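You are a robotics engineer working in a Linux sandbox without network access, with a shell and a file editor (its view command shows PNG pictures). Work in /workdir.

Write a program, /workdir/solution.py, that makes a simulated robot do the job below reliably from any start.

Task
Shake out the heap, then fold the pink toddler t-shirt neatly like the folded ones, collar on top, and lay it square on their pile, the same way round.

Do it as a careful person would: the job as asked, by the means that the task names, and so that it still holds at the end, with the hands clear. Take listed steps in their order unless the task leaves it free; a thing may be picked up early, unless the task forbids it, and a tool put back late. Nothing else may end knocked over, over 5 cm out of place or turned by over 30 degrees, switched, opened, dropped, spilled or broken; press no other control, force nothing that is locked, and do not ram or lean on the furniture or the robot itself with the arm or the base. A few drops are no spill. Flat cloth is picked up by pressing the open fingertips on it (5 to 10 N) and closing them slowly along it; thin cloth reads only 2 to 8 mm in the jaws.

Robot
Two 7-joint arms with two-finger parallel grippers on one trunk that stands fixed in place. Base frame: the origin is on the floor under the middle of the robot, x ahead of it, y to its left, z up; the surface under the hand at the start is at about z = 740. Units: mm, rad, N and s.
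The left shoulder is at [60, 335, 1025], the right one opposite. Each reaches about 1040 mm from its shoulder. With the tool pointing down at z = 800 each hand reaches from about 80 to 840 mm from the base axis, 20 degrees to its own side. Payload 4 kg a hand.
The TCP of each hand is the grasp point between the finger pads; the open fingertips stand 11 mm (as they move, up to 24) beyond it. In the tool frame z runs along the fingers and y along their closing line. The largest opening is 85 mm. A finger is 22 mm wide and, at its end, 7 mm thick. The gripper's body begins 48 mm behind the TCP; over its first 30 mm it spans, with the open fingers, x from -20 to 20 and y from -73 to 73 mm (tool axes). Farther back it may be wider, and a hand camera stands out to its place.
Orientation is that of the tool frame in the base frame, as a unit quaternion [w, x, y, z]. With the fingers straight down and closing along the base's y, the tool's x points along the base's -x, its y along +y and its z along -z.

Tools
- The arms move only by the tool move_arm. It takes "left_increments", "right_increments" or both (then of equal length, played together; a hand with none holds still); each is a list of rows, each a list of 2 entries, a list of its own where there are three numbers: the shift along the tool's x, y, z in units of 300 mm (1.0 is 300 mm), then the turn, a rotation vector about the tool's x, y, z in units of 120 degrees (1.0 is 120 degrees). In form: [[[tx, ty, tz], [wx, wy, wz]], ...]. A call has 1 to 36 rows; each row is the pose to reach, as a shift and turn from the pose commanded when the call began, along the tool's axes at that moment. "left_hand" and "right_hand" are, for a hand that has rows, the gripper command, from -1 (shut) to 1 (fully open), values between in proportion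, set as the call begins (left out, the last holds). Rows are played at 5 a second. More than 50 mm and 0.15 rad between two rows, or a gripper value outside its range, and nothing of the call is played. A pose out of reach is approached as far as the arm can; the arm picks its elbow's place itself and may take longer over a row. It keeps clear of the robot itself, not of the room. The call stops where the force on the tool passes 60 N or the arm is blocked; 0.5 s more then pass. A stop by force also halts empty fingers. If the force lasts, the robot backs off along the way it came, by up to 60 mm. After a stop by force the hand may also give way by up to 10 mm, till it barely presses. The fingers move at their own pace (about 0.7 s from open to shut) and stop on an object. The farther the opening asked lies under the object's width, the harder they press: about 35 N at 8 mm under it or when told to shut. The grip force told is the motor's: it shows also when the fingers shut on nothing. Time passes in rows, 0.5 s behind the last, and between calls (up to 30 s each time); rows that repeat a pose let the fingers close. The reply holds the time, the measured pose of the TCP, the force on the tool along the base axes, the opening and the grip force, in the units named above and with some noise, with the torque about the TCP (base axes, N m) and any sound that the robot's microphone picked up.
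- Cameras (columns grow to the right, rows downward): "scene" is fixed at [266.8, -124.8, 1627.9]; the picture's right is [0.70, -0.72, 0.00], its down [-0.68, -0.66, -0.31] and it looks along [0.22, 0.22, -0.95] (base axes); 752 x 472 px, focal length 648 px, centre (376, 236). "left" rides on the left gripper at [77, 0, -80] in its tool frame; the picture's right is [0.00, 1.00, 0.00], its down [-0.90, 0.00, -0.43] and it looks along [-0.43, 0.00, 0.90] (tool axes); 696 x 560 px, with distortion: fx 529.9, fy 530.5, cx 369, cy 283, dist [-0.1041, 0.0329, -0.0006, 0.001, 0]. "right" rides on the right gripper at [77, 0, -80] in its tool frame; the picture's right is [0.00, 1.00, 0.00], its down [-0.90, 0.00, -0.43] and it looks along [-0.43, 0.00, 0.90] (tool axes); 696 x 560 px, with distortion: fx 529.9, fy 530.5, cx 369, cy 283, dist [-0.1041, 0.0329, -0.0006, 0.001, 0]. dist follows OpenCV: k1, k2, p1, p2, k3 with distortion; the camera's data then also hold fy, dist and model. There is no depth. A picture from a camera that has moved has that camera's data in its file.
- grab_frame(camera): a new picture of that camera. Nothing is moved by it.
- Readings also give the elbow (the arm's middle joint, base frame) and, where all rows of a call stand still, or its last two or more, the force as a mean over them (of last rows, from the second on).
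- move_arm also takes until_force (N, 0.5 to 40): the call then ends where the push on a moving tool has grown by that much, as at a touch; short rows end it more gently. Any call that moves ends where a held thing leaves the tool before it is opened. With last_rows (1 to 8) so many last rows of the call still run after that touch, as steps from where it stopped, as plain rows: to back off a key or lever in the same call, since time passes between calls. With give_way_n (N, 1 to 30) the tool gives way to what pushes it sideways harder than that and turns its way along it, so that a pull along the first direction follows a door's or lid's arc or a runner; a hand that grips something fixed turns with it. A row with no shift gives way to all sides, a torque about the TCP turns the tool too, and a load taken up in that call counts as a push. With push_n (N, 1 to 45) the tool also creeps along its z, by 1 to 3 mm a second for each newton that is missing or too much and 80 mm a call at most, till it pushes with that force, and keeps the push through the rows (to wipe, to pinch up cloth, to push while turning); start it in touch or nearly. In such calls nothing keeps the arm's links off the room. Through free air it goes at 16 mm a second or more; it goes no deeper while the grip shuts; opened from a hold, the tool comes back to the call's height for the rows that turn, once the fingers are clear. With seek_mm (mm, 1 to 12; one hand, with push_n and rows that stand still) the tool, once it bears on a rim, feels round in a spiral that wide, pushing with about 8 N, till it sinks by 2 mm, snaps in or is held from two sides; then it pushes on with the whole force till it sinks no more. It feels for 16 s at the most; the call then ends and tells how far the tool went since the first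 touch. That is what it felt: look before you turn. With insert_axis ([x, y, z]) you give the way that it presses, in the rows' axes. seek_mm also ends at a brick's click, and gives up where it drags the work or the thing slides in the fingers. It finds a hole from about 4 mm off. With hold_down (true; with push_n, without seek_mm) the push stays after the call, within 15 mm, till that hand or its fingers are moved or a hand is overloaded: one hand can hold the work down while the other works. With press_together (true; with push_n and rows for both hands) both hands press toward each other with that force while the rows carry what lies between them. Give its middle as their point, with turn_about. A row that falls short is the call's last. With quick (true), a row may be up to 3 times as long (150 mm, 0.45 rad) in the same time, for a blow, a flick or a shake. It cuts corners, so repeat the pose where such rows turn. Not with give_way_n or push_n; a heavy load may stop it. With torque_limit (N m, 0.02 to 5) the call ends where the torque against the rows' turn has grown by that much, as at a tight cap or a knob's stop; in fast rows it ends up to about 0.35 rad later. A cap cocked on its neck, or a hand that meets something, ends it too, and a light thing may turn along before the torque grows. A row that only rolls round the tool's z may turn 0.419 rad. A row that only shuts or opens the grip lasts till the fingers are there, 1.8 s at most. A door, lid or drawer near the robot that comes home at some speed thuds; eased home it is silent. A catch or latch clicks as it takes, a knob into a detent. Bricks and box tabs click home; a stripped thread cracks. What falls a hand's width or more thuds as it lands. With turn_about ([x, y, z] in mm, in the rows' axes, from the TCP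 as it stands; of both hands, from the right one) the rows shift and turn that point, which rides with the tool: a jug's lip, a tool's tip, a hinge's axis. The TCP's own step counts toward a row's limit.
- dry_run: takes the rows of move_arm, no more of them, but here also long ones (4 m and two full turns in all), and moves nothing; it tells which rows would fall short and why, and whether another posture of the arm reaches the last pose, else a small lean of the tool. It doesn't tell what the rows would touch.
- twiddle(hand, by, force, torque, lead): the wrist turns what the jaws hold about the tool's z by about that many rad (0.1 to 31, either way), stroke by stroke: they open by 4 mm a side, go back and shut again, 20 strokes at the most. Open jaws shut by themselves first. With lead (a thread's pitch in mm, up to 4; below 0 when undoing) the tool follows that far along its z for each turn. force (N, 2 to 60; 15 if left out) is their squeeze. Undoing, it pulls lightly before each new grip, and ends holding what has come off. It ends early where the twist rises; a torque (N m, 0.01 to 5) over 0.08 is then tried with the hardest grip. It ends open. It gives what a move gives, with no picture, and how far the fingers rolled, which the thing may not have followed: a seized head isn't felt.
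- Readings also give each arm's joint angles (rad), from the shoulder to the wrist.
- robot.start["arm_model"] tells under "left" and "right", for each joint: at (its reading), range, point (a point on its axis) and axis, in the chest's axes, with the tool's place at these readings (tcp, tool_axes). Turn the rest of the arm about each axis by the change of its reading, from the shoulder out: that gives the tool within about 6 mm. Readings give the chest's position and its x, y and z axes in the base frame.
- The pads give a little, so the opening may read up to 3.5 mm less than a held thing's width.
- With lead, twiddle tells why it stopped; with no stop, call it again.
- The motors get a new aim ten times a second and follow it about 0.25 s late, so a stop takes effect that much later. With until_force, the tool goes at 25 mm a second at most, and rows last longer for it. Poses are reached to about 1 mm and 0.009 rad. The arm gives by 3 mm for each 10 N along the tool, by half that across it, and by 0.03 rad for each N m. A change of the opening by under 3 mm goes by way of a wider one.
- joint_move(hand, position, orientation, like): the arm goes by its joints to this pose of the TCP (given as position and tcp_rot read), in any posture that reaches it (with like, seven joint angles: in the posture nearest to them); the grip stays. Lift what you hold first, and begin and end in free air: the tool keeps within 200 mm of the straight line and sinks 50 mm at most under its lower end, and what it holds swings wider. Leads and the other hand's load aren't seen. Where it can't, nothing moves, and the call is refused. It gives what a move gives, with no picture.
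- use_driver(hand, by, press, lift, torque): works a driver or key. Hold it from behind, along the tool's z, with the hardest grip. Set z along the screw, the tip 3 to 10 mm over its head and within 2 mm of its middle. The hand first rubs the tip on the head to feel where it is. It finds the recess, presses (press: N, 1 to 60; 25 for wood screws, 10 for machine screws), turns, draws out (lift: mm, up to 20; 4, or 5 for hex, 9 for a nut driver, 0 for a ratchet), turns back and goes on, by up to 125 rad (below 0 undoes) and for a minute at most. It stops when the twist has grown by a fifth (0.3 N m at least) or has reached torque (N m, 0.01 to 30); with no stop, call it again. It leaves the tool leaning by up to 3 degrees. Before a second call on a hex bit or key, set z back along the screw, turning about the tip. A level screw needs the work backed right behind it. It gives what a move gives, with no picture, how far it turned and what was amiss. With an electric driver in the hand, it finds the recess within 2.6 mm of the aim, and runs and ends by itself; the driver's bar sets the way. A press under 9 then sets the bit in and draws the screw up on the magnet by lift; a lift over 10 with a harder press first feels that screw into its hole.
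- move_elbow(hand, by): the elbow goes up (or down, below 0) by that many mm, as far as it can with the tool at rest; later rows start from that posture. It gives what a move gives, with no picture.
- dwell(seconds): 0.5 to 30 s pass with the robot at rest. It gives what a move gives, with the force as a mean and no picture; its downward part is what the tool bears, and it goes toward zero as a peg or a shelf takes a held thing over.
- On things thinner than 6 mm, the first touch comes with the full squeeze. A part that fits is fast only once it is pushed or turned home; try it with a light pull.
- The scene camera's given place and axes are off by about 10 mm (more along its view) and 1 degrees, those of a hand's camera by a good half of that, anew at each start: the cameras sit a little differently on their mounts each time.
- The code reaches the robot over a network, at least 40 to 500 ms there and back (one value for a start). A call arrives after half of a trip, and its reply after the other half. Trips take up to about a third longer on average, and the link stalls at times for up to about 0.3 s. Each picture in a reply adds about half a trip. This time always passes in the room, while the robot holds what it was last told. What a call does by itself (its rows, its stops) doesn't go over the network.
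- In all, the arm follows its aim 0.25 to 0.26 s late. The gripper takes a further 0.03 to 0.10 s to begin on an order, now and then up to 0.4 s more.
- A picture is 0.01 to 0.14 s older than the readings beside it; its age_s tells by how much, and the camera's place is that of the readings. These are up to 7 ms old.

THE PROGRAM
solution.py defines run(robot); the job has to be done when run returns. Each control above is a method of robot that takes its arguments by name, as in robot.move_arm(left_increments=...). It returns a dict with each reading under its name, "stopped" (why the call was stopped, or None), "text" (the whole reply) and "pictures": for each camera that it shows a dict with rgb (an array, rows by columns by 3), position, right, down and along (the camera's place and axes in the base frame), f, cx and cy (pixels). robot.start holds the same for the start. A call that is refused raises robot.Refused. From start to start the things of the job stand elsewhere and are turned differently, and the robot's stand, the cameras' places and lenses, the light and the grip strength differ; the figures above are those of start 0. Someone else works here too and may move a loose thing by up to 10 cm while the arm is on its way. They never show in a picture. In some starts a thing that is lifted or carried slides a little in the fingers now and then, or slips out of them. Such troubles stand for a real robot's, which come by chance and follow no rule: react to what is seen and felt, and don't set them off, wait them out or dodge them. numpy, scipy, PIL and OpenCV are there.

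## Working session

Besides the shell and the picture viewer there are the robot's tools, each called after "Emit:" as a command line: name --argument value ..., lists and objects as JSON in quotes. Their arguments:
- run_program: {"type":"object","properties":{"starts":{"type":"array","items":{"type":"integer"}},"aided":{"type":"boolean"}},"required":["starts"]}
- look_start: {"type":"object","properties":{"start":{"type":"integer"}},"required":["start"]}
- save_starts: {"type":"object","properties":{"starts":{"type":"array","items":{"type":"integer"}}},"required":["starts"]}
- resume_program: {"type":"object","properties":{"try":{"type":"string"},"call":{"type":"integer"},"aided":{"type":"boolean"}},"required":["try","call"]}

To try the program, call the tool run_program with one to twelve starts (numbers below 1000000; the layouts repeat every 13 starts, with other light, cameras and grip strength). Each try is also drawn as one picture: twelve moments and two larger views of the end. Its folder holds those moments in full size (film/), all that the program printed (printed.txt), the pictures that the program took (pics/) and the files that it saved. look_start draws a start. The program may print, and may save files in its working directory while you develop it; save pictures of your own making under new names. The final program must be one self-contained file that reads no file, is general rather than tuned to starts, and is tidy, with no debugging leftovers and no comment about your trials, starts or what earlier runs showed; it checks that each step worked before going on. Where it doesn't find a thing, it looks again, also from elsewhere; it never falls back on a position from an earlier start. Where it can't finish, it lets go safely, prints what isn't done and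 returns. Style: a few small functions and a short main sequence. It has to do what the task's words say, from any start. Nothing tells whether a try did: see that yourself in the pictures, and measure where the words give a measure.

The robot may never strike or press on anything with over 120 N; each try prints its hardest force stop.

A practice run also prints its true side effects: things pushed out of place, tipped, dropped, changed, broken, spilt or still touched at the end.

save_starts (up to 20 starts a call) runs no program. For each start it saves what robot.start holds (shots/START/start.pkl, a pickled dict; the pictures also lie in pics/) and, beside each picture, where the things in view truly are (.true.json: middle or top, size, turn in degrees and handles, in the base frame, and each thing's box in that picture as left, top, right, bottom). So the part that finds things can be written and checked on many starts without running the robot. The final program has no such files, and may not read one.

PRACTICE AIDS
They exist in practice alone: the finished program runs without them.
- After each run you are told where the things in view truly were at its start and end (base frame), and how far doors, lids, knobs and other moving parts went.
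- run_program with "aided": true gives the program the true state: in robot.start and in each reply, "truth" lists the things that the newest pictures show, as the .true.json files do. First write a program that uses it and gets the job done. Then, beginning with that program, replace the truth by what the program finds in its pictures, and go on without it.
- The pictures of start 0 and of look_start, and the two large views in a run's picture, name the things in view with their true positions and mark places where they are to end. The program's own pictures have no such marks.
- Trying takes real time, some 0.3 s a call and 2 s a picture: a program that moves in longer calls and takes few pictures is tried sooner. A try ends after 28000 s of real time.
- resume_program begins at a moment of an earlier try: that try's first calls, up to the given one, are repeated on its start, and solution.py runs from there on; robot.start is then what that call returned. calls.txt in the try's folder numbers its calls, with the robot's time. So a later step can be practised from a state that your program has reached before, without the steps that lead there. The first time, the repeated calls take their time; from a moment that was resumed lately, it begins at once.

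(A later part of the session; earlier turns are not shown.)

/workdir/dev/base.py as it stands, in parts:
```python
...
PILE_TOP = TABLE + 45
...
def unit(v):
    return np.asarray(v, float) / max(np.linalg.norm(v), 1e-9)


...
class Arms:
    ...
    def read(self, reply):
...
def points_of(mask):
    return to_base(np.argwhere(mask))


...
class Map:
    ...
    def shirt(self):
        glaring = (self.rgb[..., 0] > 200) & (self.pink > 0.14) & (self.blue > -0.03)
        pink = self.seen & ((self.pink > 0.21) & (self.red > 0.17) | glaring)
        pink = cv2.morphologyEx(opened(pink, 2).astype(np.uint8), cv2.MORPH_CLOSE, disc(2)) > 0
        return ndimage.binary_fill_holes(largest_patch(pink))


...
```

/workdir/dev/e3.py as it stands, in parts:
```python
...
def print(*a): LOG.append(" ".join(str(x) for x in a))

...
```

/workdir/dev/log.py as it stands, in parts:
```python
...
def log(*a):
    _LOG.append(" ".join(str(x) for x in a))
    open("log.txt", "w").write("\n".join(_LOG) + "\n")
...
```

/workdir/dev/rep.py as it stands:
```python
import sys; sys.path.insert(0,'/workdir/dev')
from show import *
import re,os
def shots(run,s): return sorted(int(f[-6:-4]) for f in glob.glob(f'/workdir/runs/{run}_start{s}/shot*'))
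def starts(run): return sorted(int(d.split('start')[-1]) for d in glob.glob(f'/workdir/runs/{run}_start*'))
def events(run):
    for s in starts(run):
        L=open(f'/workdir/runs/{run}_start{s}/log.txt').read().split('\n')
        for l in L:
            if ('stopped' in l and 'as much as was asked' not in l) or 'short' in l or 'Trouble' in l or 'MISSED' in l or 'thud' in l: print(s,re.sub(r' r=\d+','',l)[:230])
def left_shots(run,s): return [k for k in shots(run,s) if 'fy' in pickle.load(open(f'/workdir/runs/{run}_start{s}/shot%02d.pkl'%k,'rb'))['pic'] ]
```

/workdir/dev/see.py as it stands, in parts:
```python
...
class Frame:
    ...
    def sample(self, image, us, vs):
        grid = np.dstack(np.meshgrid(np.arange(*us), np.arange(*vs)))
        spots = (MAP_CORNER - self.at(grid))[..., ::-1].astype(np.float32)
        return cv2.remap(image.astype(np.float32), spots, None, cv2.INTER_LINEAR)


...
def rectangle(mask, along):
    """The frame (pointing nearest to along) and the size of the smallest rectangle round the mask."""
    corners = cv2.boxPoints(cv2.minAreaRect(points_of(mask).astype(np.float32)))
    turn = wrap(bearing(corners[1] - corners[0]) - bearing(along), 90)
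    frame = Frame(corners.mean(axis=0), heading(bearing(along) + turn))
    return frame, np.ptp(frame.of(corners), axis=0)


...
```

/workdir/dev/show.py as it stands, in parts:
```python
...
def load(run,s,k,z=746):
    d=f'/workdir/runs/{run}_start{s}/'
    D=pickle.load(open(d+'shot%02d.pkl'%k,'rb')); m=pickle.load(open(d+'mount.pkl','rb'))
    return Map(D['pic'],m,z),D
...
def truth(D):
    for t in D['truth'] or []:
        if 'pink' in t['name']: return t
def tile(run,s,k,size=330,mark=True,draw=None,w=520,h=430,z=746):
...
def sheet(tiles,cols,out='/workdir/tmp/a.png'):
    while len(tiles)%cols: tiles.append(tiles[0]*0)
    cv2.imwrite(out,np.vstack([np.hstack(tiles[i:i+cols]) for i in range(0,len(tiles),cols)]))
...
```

View /workdir/tmp/a.png

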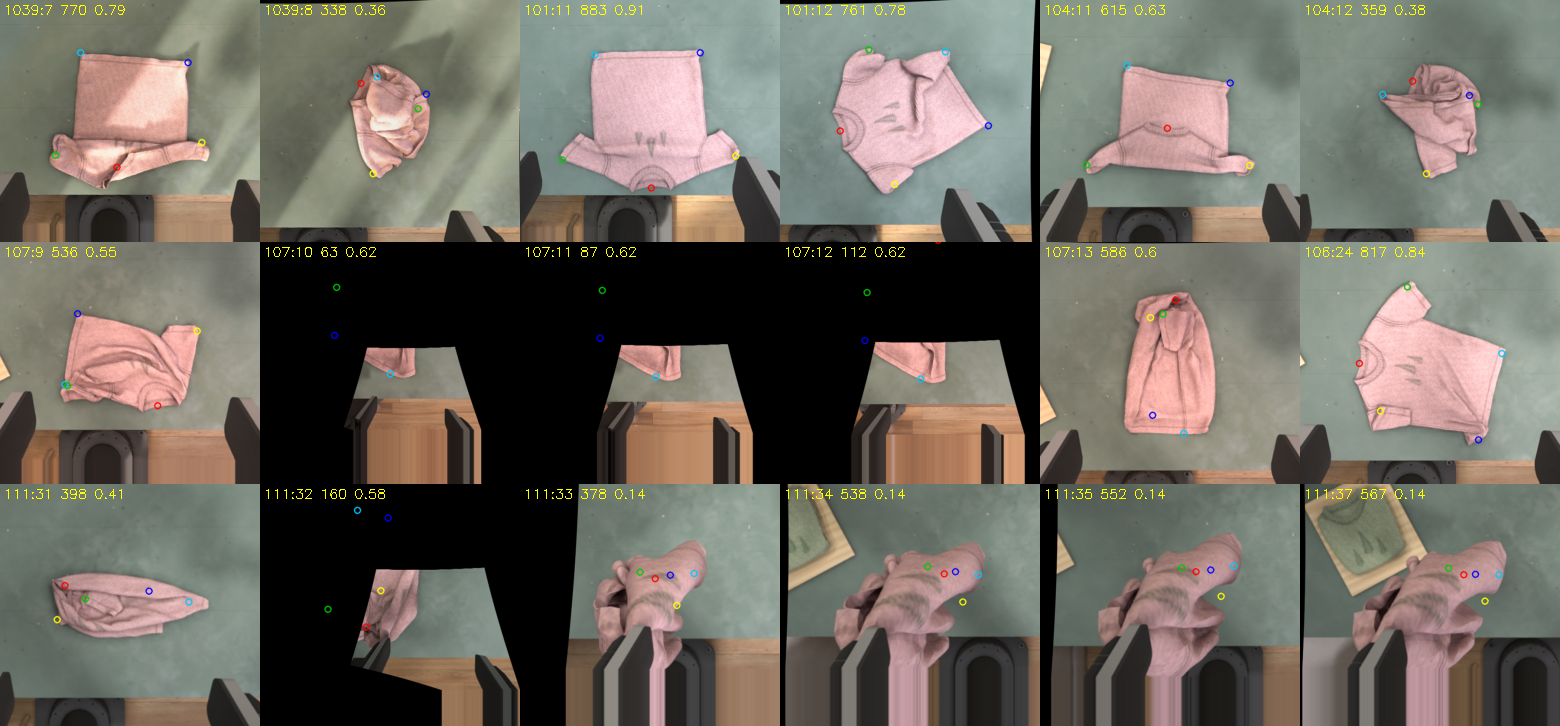

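```bash
cd /workdir; awk '/shot09/,/shot13/' runs/029_start107/log.txt | cut -c1-330 | sed -n '2,26p'; echo; awk '/shot31/,/shot34/' runs/029_start111/log.txt | cut -c1-330 | sed -n '2,28p'; echo; awk '/shot24/,0' runs/029_start106/log.txt | cut -c1-300 | head -20; python3 - <<'E'
import pickle,cv2,numpy as np
T=[pickle.load(open('/workdir/runs/029_start111/shot%02d.pkl'%k,'rb'))['pic']['rgb'][:,:,::-1] for k in (32,34)]
cv2.imwrite('/workdir/tmp/a.png',np.hstack(T))
E
```

```text
area 537.97 hem [412.0, -69.0] share 0.49 front False ['one', 'tips', 'tips']
pinch {'left': [423.0, 47.0, 764.0, 88.0, 0.0, 0.0], 'right': [413.0, -185.0, 764.0, -272.0, 0.0, 0.0]} 85
#58 pinch<hang_by_two t=125.5 r=987 | l [421, 52, 845] F[0.0, 0.1, -1.0] w28.5 e280 | r [412, -184, 844] F[0.2, 0.3, 1.0] w27.6 e-13 
#59 pinch<hang_by_two t=127.0 r=988 
#60 pinch<hang_by_two t=131.0 r=1004 | l [423, 46, 772] F[-0.8, 0.2, 2.7] w28.5 e250 | r [414, -185, 771] F[-0.2, -0.9, 0.8] w27.6 e8 
#61 press_and_close<pinch t=132.4 r=1016 | l [424, 46, 771] F[-0.6, 1.7, 5.1] w28.5 e246 | r [414, -185, 766] F[-1.0, 0.8, 2.9] w27.6 e8 
#62 press_and_close<pinch t=133.7 r=1032 | l [424, 46, 771] F[0.0, 0.8, 6.1] w28.5 e246 | r [414, -185, 765] F[0.3, 0.2, 8.0] w28.1 e8 
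#63 press_and_close<pinch t=135.1 r=1048 | l [423, 46, 770] F[-0.1, 0.4, 4.3] w2.0 e249 | r [415, -185, 766] F[1.0, 0.3, 6.7] w2.0 e8 
#64 lift<hang_by_two t=138.8 r=1098 | l [424, 46, 838] F[0.4, -0.1, -0.5] w2.0 e273 | r [414, -185, 833] F[-0.6, 0.0, 0.4] w2.0 e-8 
#65 hang_by_two<open_further t=142.6 r=1156 | l [457, -66, 1147] F[-0.1, -0.4, -1.0] w2.0 e240 | r [679, -79, 1148] F[0.4, -0.7, 0.1] w2.0 e-181 
#66 hang_by_two<open_further t=147.1 r=1204 | l [378, -63, 1148] F[3.0, 0.0, -0.9] w2.0 e265 | r [754, -79, 1145] F[-2.5, -0.2, -0.3] w2.0 e-181 stopped in row 18 (left hand): the force on the tool changed by as much as was asked; the commanded pose now lies on the row's line, as far along as the tool got
#67 hang_by_two<open_further t=148.1 r=1211 | l [382, -63, 1148] F[1.4, -0.5, -0.5] w2.0 e265 | r [748, -81, 1147] F[-1.9, -0.3, 0.0] w2.0 e-183 
#68 shake<hang_by_two t=150.2 r=1230 | l [382, -61, 1149] F[2.2, 0.0, 0.2] w2.0 e268 | r [750, -81, 1146] F[-2.2, 0.1, -0.2] w2.0 e-182 
#69 hang_by_two<open_further t=152.2 r=1248 | l [383, 92, 1118] F[1.7, -0.8, 0.3] w2.0 e332 | r [747, 73, 1114] F[-1.6, -0.6, -0.5] w2.0 e-122 
#70 hang_by_two<open_further t=155.4 r=1274 | l [380, -283, 769] F[2.3, -0.3, 0.3] w2.0 e45 | r [758, -303, 771] F[-2.3, 0.5, -1.2] w2.0 e-278 
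#71 let_go<hang_by_two t=156.7 r=1284 | l [379, -284, 770] F[0.3, -0.5, 0.1] w34.7 e46 | r [759, -304, 771] F[0.5, -0.3, 0.2] w34.9 e-280 
#72 let_go<hang_by_two t=159.3 r=1297 | l [386, -284, 814] F[-0.1, 0.0, -0.6] w34.7 e26 | r [752, -304, 850] F[-1.0, 0.1, -0.3] w34.9 e-277 left hand out of reach, approached as far as the arm can: row 3 (row 3: the arm would meet the other arm; short by 34.0 mm and 0.0 rad)
#73 shirt<spread t=160.3 r=1300 | l [388, -280, 822] F[0.2, -0.6, 0.5] w85.2 e30 | r [711, -332, 874] F[-0.6, 0.0, -0.4] w85.3 e-261 left hand out of reach, approached as far as the arm can: row 1 (row 1: the arm would meet the other arm; short by 75.0 mm and 0.07 rad)
#74 shirt<spread t=161.8 r=1301 
#75 shirt<spread<fold_and_stack shot10 (0.62, [[500.0, -134.0, 742.0], [411.0, -263.0, 742.0], [611.0, -139.0, 751.0], [736.0, -143.0, 746.0]], [732.0, -303.0, 756.0], 777.0)
#76 shirt<spread t=163.3 r=1304 | l [395, -264, 851] F[-0.2, 0.5, -0.8] w85.2 e46 | r [676, -358, 896] F[-0.6, 0.8, -1.0] w85.3 e-248 left hand out of reach, approached as far as the arm can: row 1 (row 1: the arm would meet the other arm; short by 46.0 mm and 0.035 rad)
#77 shirt<spread t=164.8 r=1306 
#78 shirt<spread<fold_and_stack shot11 (0.62, [[500.0, -134.0, 742.0], [411.0, -263.0, 742.0], [611.0, -139.0, 751.0], [736.0, -143.0, 746.0]], [732.0, -303.0, 756.0], 777.0)
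#79 shirt<spread t=167.2 r=1310 | l [402, -249, 880] F[-0.4, 0.1, -1.0] w85.2 e82 | r [647, -377, 913] F[-0.2, 0.3, -0.5] w85.3 e-246 left hand out of reach, approached as far as the arm can: row 1 (row 1: the arm would meet the other arm; short by 44.0 mm and 0.035 rad)
#80 shirt<spread t=168.7 r=1311 

area 399.21 hem [514.0, -98.0] share 0.4 front False ['middle', 'one', 'tips', 'tips', 'hem', 'tips', 'one', 'hem', 'tips', 'tips', 'tips', 'one']
pinch {'left': [526.0, 3.0, 764.0, 85.0, 0.0, 0.0], 'right': [506.0, -200.0, 764.0, -275.0, 0.0, 0.0]} 57
#373 pinch<hang_by_two t=865.1 r=5592 | l [524, 5, 847] F[-0.1, 0.0, 0.7] w27.8 e278 | r [513, -197, 849] F[0.3, 0.3, 0.1] w28.6 e-62 
#374 pinch<hang_by_two t=866.6 r=5593 
#375 pinch<hang_by_two t=870.9 r=5620 | l [526, 3, 770] F[-0.3, 0.7, 2.5] w27.8 e268 | r [502, -202, 769] F[0.1, 0.0, -0.9] w28.6 e-49 stopped in row 16 (left hand): the force on the tool changed by as much as was asked; the commanded pose now lies on the row's line, as far along as the tool got
#376 press_and_close<pinch t=872.4 r=5632 | l [526, 3, 769] F[-0.1, 1.3, 6.0] w27.9 e266 | r [504, -202, 766] F[0.2, -0.2, 5.2] w28.9 e-49 
#377 press_and_close<pinch t=873.8 r=5646 | l [526, 2, 769] F[0.6, -1.4, 4.7] w3.1 e266 | r [505, -202, 766] F[1.3, 0.0, 4.6] w1.8 e-50 
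#378 lift<hang_by_two t=877.6 r=5680 | l [526, 3, 836] F[0.6, 0.1, -0.6] w3.1 e273 | r [503, -201, 833] F[-1.0, -0.2, -0.2] w1.8 e-64 
#379 hang_by_two<open_further t=881.6 r=5714 | l [471, -64, 1148] F[1.3, 0.8, -0.4] w2.9 e257 | r [660, -80, 1150] F[0.0, 0.2, -0.1] w1.8 e-191 
#380 hang_by_two<open_further t=884.0 r=5744 | l [445, -63, 1147] F[2.7, -0.3, -0.9] w2.9 e268 | r [686, -80, 1149] F[-2.8, -0.4, -0.2] w1.8 e-191 stopped in row 8 (left hand): the force on the tool changed by as much as was asked; the commanded pose now lies on the row's line, as far along as the tool got
#381 hang_by_two<open_further t=885.1 r=5757 | l [451, -63, 1148] F[0.5, 0.3, -0.6] w2.9 e264 | r [684, -79, 1148] F[-0.1, 0.3, 0.9] w1.8 e-194 
#382 shake<hang_by_two t=887.6 r=5791 | l [449, -58, 1147] F[1.0, -0.5, 0.0] w2.4 e262 | r [680, -80, 1154] F[-0.4, 0.9, 0.2] w1.8 e-200 
#383 shake<hang_by_two t=889.1 r=5808 
#384 hang_by_two<open_further t=891.2 r=5833 | l [452, 88, 1120] F[0.7, 0.1, 0.3] w2.4 e337 | r [688, 76, 1110] F[-1.0, -0.2, -0.6] w1.8 e-132 
#385 hang_by_two<open_further t=894.5 r=5883 | l [452, -288, 771] F[1.7, -1.1, 0.1] w2.4 e57 | r [688, -304, 771] F[0.1, -0.3, -0.6] w1.8 e-258 
#386 let_go<hang_by_two t=895.9 r=5905 | l [452, -289, 772] F[-0.2, 0.4, 0.6] w35.3 e54 | r [688, -303, 771] F[0.2, 0.5, 0.3] w35.4 e-260 
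#387 let_go<hang_by_two t=897.4 r=5916 | l [457, -288, 831] F[-0.4, -0.6, -0.1] w35.3 e64 | r [684, -303, 849] F[-0.2, 0.8, -0.3] w35.4 e-259 left hand out of reach, approached as far as the arm can: row 3 (row 3: the arm would meet the other arm; short by 18.0 mm and 0.0 rad)
#388 shirt<spread t=899.7 r=5933 | l [462, -271, 860] F[0.7, 0.2, 0.0] w85.4 e94 | r [651, -330, 874] F[-0.1, -0.4, 0.5] w85.0 e-255 left hand out of reach, approached as far as the arm can: row 1 (row 1: the arm would meet the other arm; short by 44.0 mm and 0.052 rad)
#389 shirt<spread t=901.2 r=5945 
#390 shirt<spread<fold_and_stack shot32 (0.58, [[679.0, -212.0, 742.0], [697.0, -141.0, 742.0], [468.0, -73.0, 760.0], [511.0, -195.0, 743.0]], [427.0, -161.0, 757.0], 843.0)
#391 shirt<spread t=904.2 r=5970 | l [477, -50, 1246] F[-0.4, -0.3, -0.4] w85.4 e292 | r [500, -480, 1001] F[-0.3, 0.9, -0.6] w85.0 e-278 
#392 shirt<spread t=905.7 r=5980 
#393 shirt<spread<fold_and_stack shot33 (0.14, [[499.0, -14.0, 942.0], [503.0, -69.0, 928.0], [506.0, 56.0, 1019.0], [429.0, -29.0, 1054.0]], [491.0, 21.0, 1115.0], 1228.0)
#394 shirt<spread t=907.9 r=5993 | l [487, 24, 1236] F[-0.1, 0.4, -0.3] w85.4 e280 | r [500, -481, 1000] F[-0.7, 1.3, 0.4] w85.0 e-279 
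#395 shirt<spread t=909.5 r=6001 
#396 shirt<spread<fold_and_stack shot34 (0.14, [[503.0, 77.0, 944.0], [496.0, 24.0, 928.0], [515.0, 141.0, 1025.0], [433.0, 60.0, 1058.0]], [498.0, 103.0, 1121.0], 1233.0)

#242 shirt<spread<fold_and_stack shot24 (0.84, [[403.0, -182.0, 743.0], [603.0, -236.0, 742.0], [757.0, -18.0, 750.0], [470.0, 44.0, 751.0]], [580.0, 93.0, 742.0], 763.0)
area 820.11 hem [502.0, -202.0] share 0.63 front False ['middle', 'one', 'tips', 'tips', 'tips']
pinch {'left': [592.0, -233.0, 763.0, 159.0, 15.0, -6.0], 'right': [393.0, -179.0, 762.0, -201.0, 19.0, -7.0]} 60
#243 pinch<hang_by_two t=520.0 r=3320 | l [590, -229, 845] F[0.2, -0.5, -0.4] w28.3 e79 | r [393, -175, 845] F[-0.2, -0.2, 0.8] w28.0 e-228 
#244 pinch<hang_by_two t=521.3 r=3322 
#245 pinch<hang_by_two t=525.0 r=3328 | l [591, -232, 772] F[-0.3, -0.8, 0.7] w28.3 e75 | r [394, -183, 774] F[-0.6, 0.4, -0.3] w28.0 e-117 
#246 press_and_close<pinch t=526.2 r=3334 | l [594, -234, 767] F[-0.6, 1.2, 3.4] w28.3 e71 | r [395, -184, 769] F[0.6, 0.0, -0.1] w28.0 e-105 
#247 press_and_close<pinch t=527.5 r=3341 | l [594, -234, 767] F[-1.2, 1.0, 5.3] w28.3 e71 | r [396, -184, 767] F[-1.8, 0.2, 7.2] w28.0 e-96 
#248 press_and_close<pinch t=528.7 r=3348 | l [596, -234, 768] F[0.3, 1.7, 5.6] w2.2 e76 | r [398, -183, 768] F[-0.2, 1.6, 7.7] w1.9 e-97 
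#249 lift<hang_by_two t=533.1 r=3374 | l [600, -228, 831] F[-0.2, 1.1, 0.3] w2.2 e145 | r [404, -195, 835] F[1.0, 0.1, 0.0] w1.9 e-495 
#250 hang_by_two<open_further t=536.5 r=3391 | l [663, -52, 1147] F[-1.1, 0.2, 0.6] w1.6 e263 | r [471, -86, 1147] F[-0.2, -0.4, -0.3] w1.9 e-393 
#251 hang_by_two<open_further t=538.8 r=3402 | l [690, -50, 1146] F[-3.2, -0.5, 0.1] w1.8 e262 | r [442, -88, 1148] F[2.9, 0.4, -0.2] w1.9 e-402 stopped in row 8 (left hand): the force on the tool changed by as much as was asked; the commanded pose now lies on the row's line, as far along as the too
#252 hang_by_two<open_further t=539.8 r=3406 | l [686, -48, 1145] F[-1.1, -0.6, 0.2] w1.8 e277 | r [446, -88, 1149] F[1.8, 0.4, -0.8] w1.9 e-399 
#253 shake<hang_by_two t=542.5 r=3420 | l [683, -47, 1147] F[-0.5, -1.0, 0.1] w1.7 e282 | r [446, -91, 1148] F[2.7, -0.1, 0.7] w1.9 e-380 
#254 shake<hang_by_two t=543.8 r=3425 
#255 hang_by_two<open_further t=545.6 r=3433 | l [692, 105, 1116] F[-1.6, -0.4, -0.2] w1.7 e341 | r [448, 70, 1117] F[1.4, 0.3, 0.0] w1.9 e-269 
#256 hang_by_two<open_further t=548.7 r=3449 | l [690, -275, 768] F[-2.3, 0.3, 0.1] w1.7 e123 | r [442, -311, 773] F[2.7, 1.4, 0.5] w1.9 e-531 
#257 let_go<hang_by_two t=549.4 r=3465 | l [-1336, -426, 1958] F[-2231598636.9, 1361366736.9, 6130356051.9] w71.3 e-487 | r [-757, -429, 1957] F[325250131.5, 627717667.4, -159879884.5] w76.8 e-244 stopped in row 1: the simulation cannot go on; the commanded pose is now the measured one
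PRINT While spreading: stopped in row 1: the simulation cannot go on; the commanded pose is now the measured one
```

View /workdir/tmp/a.png

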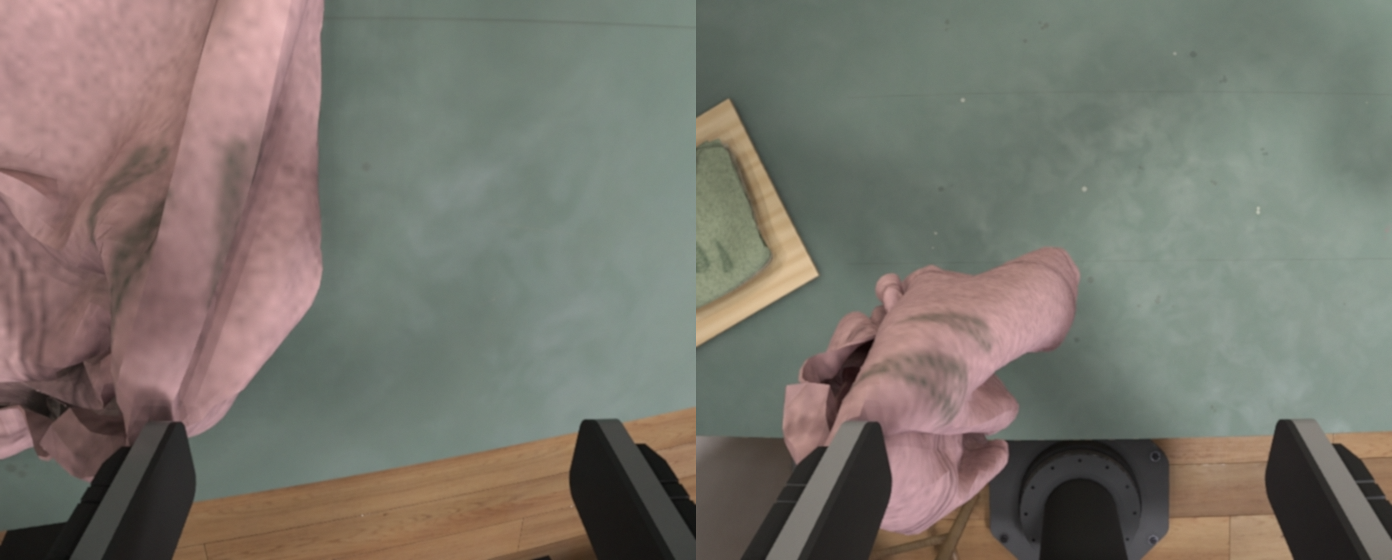

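```bash
cd /workdir; python3 - <<'E'
import sys; sys.path.insert(0,'/workdir/dev')
from rep import *
for run in ('013','029'):
    for s in starts(run):
        L=open(f'/workdir/runs/{run}_start{s}/log.txt').read().split('\n')
        for i,l in enumerate(L):
            if ('stopped' in l and 'as much as was asked' not in l and 'PRINT' not in l) or 'short' in l or 'MISSED' in l or 'thud' in l or 'slipped' in l:
                l=re.sub(r' r=\d+','',l); l=re.sub(r' F\[[^]]*\]','',l); l=re.sub(r' e-?\d+','',l); l=l.replace('out of reach, approached as far as the arm can','OOR').replace('; the commanded pose is now the measured one','')
                if 'MISSED' in l: l+=' '+re.sub(r' r=\d+| e-?\d+','',L[i-1])[:150]
                print(run,s,l[:215])
E
```

```text
013 36 PRINT While spreading: the cloth slipped out of the fingers
013 1029 MISSED ['right'] #279 press_and_close<pinch t=607.5 | l [639, -44, 768] F[-0.7, -0.1, 5.5] w1.6 | r [606, -265, 769] F[-2.4, 0.7, 4.4] w0.3 
029 102 #225 let_go<hang_by_two t=489.3 | l [457, -288, 857] w34.8 | r [689, -302, 885] w34.6 left hand OOR: row 4 (row 4: the arm would meet the other arm; short by 25.0 mm and 0.0 rad)
029 105 PRINT While spreading: the cloth slipped out of the fingers
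029 105 MISSED ['left'] #322 press_and_close<pinch t=674.0 | l [633, -32, 767] F[-2.0, 0.0, 4.7] w0.0 | r [488, -126, 768] F[0.9, 0.1, 6.4] w2.5 
029 105 #417 hang_by_two<open_further t=868.9 | l [480, 27, 1004] w0.1 | r [671, -114, 991] w2.3 stopped in row 8 (left hand): the held thing left the tool
029 106 #257 let_go<hang_by_two t=549.4 | l [-1336, -426, 1958] w71.3 | r [-757, -429, 1957] w76.8 stopped in row 1: the simulation cannot go on
029 107 #72 let_go<hang_by_two t=159.3 | l [386, -284, 814] w34.7 | r [752, -304, 850] w34.9 left hand OOR: row 3 (row 3: the arm would meet the other arm; short by 34.0 mm and 0.0 rad)
029 107 #73 shirt<spread t=160.3 | l [388, -280, 822] w85.2 | r [711, -332, 874] w85.3 left hand OOR: row 1 (row 1: the arm would meet the other arm; short by 75.0 mm and 0.07 rad)
029 107 #76 shirt<spread t=163.3 | l [395, -264, 851] w85.2 | r [676, -358, 896] w85.3 left hand OOR: row 1 (row 1: the arm would meet the other arm; short by 46.0 mm and 0.035 rad)
029 107 #79 shirt<spread t=167.2 | l [402, -249, 880] w85.2 | r [647, -377, 913] w85.3 left hand OOR: row 1 (row 1: the arm would meet the other arm; short by 44.0 mm and 0.035 rad)
029 109 MISSED ['left'] #89 press_and_close<pinch t=170.3 | l [418, -28, 768] F[-0.8, 0.7, 5.8] w0.0 | r [663, -12, 766] F[1.2, -0.9, 5.3] w2.1 
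029 109 MISSED ['right'] #113 press_and_close<pinch t=215.6 | l [683, 105, 766] F[-0.4, -0.6, 5.7] w2.6 | r [451, 76, 768] F[-0.7, -1.8, 6.6] w0.2 
029 109 #114 pinch<fold t=216.8 | r [450, 76, 785] w0.2 stopped in row 2 (right hand): the held thing left the tool
029 110 MISSED ['right'] #28 press_and_close<pinch t=56.8 | l [454, 17, 766] F[0.8, 1.1, 7.0] w2.8 | r [509, -219, 769] F[1.9, 0.8, 4.4] w0.0 
029 110 #42 let_go<hang_by_two t=84.7 | l [428, -290, 834] w35.3 | r [712, -299, 848] w35.1 left hand OOR: row 3 (row 3: the arm would meet the other arm; short by 16.0 mm and 0.0 rad)
029 111 MISSED ['right'] #238 press_and_close<pinch t=562.2 | l [640, -194, 768] F[-0.6, 2.6, 7.2] w1.8 | r [450, -197, 769] F[-0.2, 0.9, 5.4] w0.7 
029 111 #239 pinch<hang_by_two t=563.6 | r [449, -200, 787] w0.0 stopped in row 2 (right hand): the held thing left the tool
029 111 #387 let_go<hang_by_two t=897.4 | l [457, -288, 831] w35.3 | r [684, -303, 849] w35.4 left hand OOR: row 3 (row 3: the arm would meet the other arm; short by 18.0 mm and 0.0 rad)
029 111 #388 shirt<spread t=899.7 | l [462, -271, 860] w85.4 | r [651, -330, 874] w85.0 left hand OOR: row 1 (row 1: the arm would meet the other arm; short by 44.0 mm and 0.052 rad)
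029 111 MISSED ['right'] #403 press_and_close<pinch t=927.3 | r [422, 191, 764] F[0.4, -0.8, 5.8] w0.2 
029 111 MISSED ['right'] #408 press_and_close<pinch t=934.4 | r [423, 193, 764] F[0.8, -1.1, 6.9] w0.3 
029 111 #413 press_and_close<pinch t=941.9 | r [424, 196, 764] w0.0 stopped in row 1 (right hand): the held thing left the tool
029 111 MISSED ['right'] #434 press_and_close<pinch t=978.1 | r [331, 300, 729] F[-0.4, -0.6, 0.3] w0.1 
029 111 MISSED ['right'] #443 press_and_close<pinch t=990.8 | r [332, 304, 690] F[0.2, 0.7, 0.4] w0.0 
```

```bash
cd /workdir; python3 - <<'E'
import sys; sys.path.insert(0,'/workdir/dev')
from rep import *
def log(*a): pass
exec(open('/workdir/dev/see.py').read())
T=[]
for s,ks in ((104,(17,18,20,21,22,23)),(1039,(10,11,23,24,25,26)),(100,(10,11,17,18,19,22))):
    for k in ks: T.append(tile('029',s,k,260,w=520,h=480))
sheet(T,6)
# pleat measure
for run in ('013','029','042','043','030'):
  for s in starts(run):
    for k in shots(run,s):
        D=pickle.load(open(f'/workdir/runs/{run}_start{s}/shot%02d.pkl'%k,'rb'))
        if 'check_on_pile' not in D['where']: continue
        M,D=load(run,s,k,PILE_TOP+15); mask=M.shirt()
        P=[t for t in D['truth'] if 'folded' in t['name']]
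        t=truth(D); c=points_of(mask).mean(0); along=unit(np.array(t['neck'][:2])-c)
        f,size=rectangle(mask,along)
        g=cv2.GaussianBlur(f.sample(M.grey,(-60,60),(-10,50)),(0,0),1.2)
        bh=cv2.morphologyEx(g,cv2.MORPH_BLACKHAT,np.ones((1,21),np.uint8))[:,15:-15].max(1)
        print(run,s,k,np.round(size),round(mask.sum()/size.prod(),2),'groove %.2f %.2f %.2f'%(np.percentile(bh,15),np.median(bh),bh.mean()))
E
```

```text
013 26 22 [171. 180.] 0.88 groove 0.06 0.16 0.14
013 27 26 [173. 176.] 0.89 groove 0.05 0.14 0.14
013 29 22 [178. 171.] 0.87 groove 0.18 0.22 0.24
013 30 20 [183. 175.] 0.86 groove 0.12 0.18 0.18
013 31 16 [196. 176.] 0.84 groove 0.12 0.17 0.17
013 33 16 [173. 179.] 0.87 groove 0.09 0.17 0.16
013 36 31 [171. 180.] 0.85 groove 0.40 0.54 0.50
013 1007 16 [168. 179.] 0.87 groove 0.35 0.48 0.45
013 1009 15 [160. 183.] 0.87 groove 0.10 0.15 0.16
013 1023 21 [174. 175.] 0.87 groove 0.11 0.16 0.18
013 1029 20 [187. 181.] 0.83 groove 0.08 0.12 0.14
013 1029 46 [185. 177.] 0.85 groove 0.08 0.13 0.16
029 100 23 [187. 188.] 0.82 groove 0.69 0.78 0.81
029 101 25 [182. 173.] 0.8 groove 0.53 0.59 0.59
029 102 17 [186. 185.] 0.82 groove 0.60 0.70 0.69
029 102 31 [176. 183.] 0.84 groove 0.58 0.62 0.63
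029 104 29 [165. 188.] 0.84 groove 0.46 0.55 0.58
029 105 20 [190. 176.] 0.83 groove 0.67 0.71 0.72
029 106 16 [195. 178.] 0.81 groove 0.56 0.62 0.63
029 107 24 [188. 189.] 0.81 groove 0.40 0.44 0.49
029 108 21 [169. 187.] 0.88 groove 0.05 0.13 0.13
029 109 17 [177. 187.] 0.84 groove 0.06 0.12 0.13
029 110 20 [179. 178.] 0.88 groove 0.05 0.13 0.12
029 111 16 [196. 174.] 0.85 groove 0.49 0.57 0.60
029 1039 17 [194. 182.] 0.83 groove 0.08 0.15 0.15
029 1039 32 [170. 185.] 0.87 groove 0.07 0.16 0.15
042 102 9 [172. 181.] 0.89 groove 0.05 0.14 0.13
043 102 1 [167. 181.] 0.89 groove 0.06 0.13 0.13
043 102 2 [168. 183.] 0.9 groove 0.06 0.14 0.13
030 102 9 [196. 186.] 0.81 groove 0.58 0.66 0.65
```

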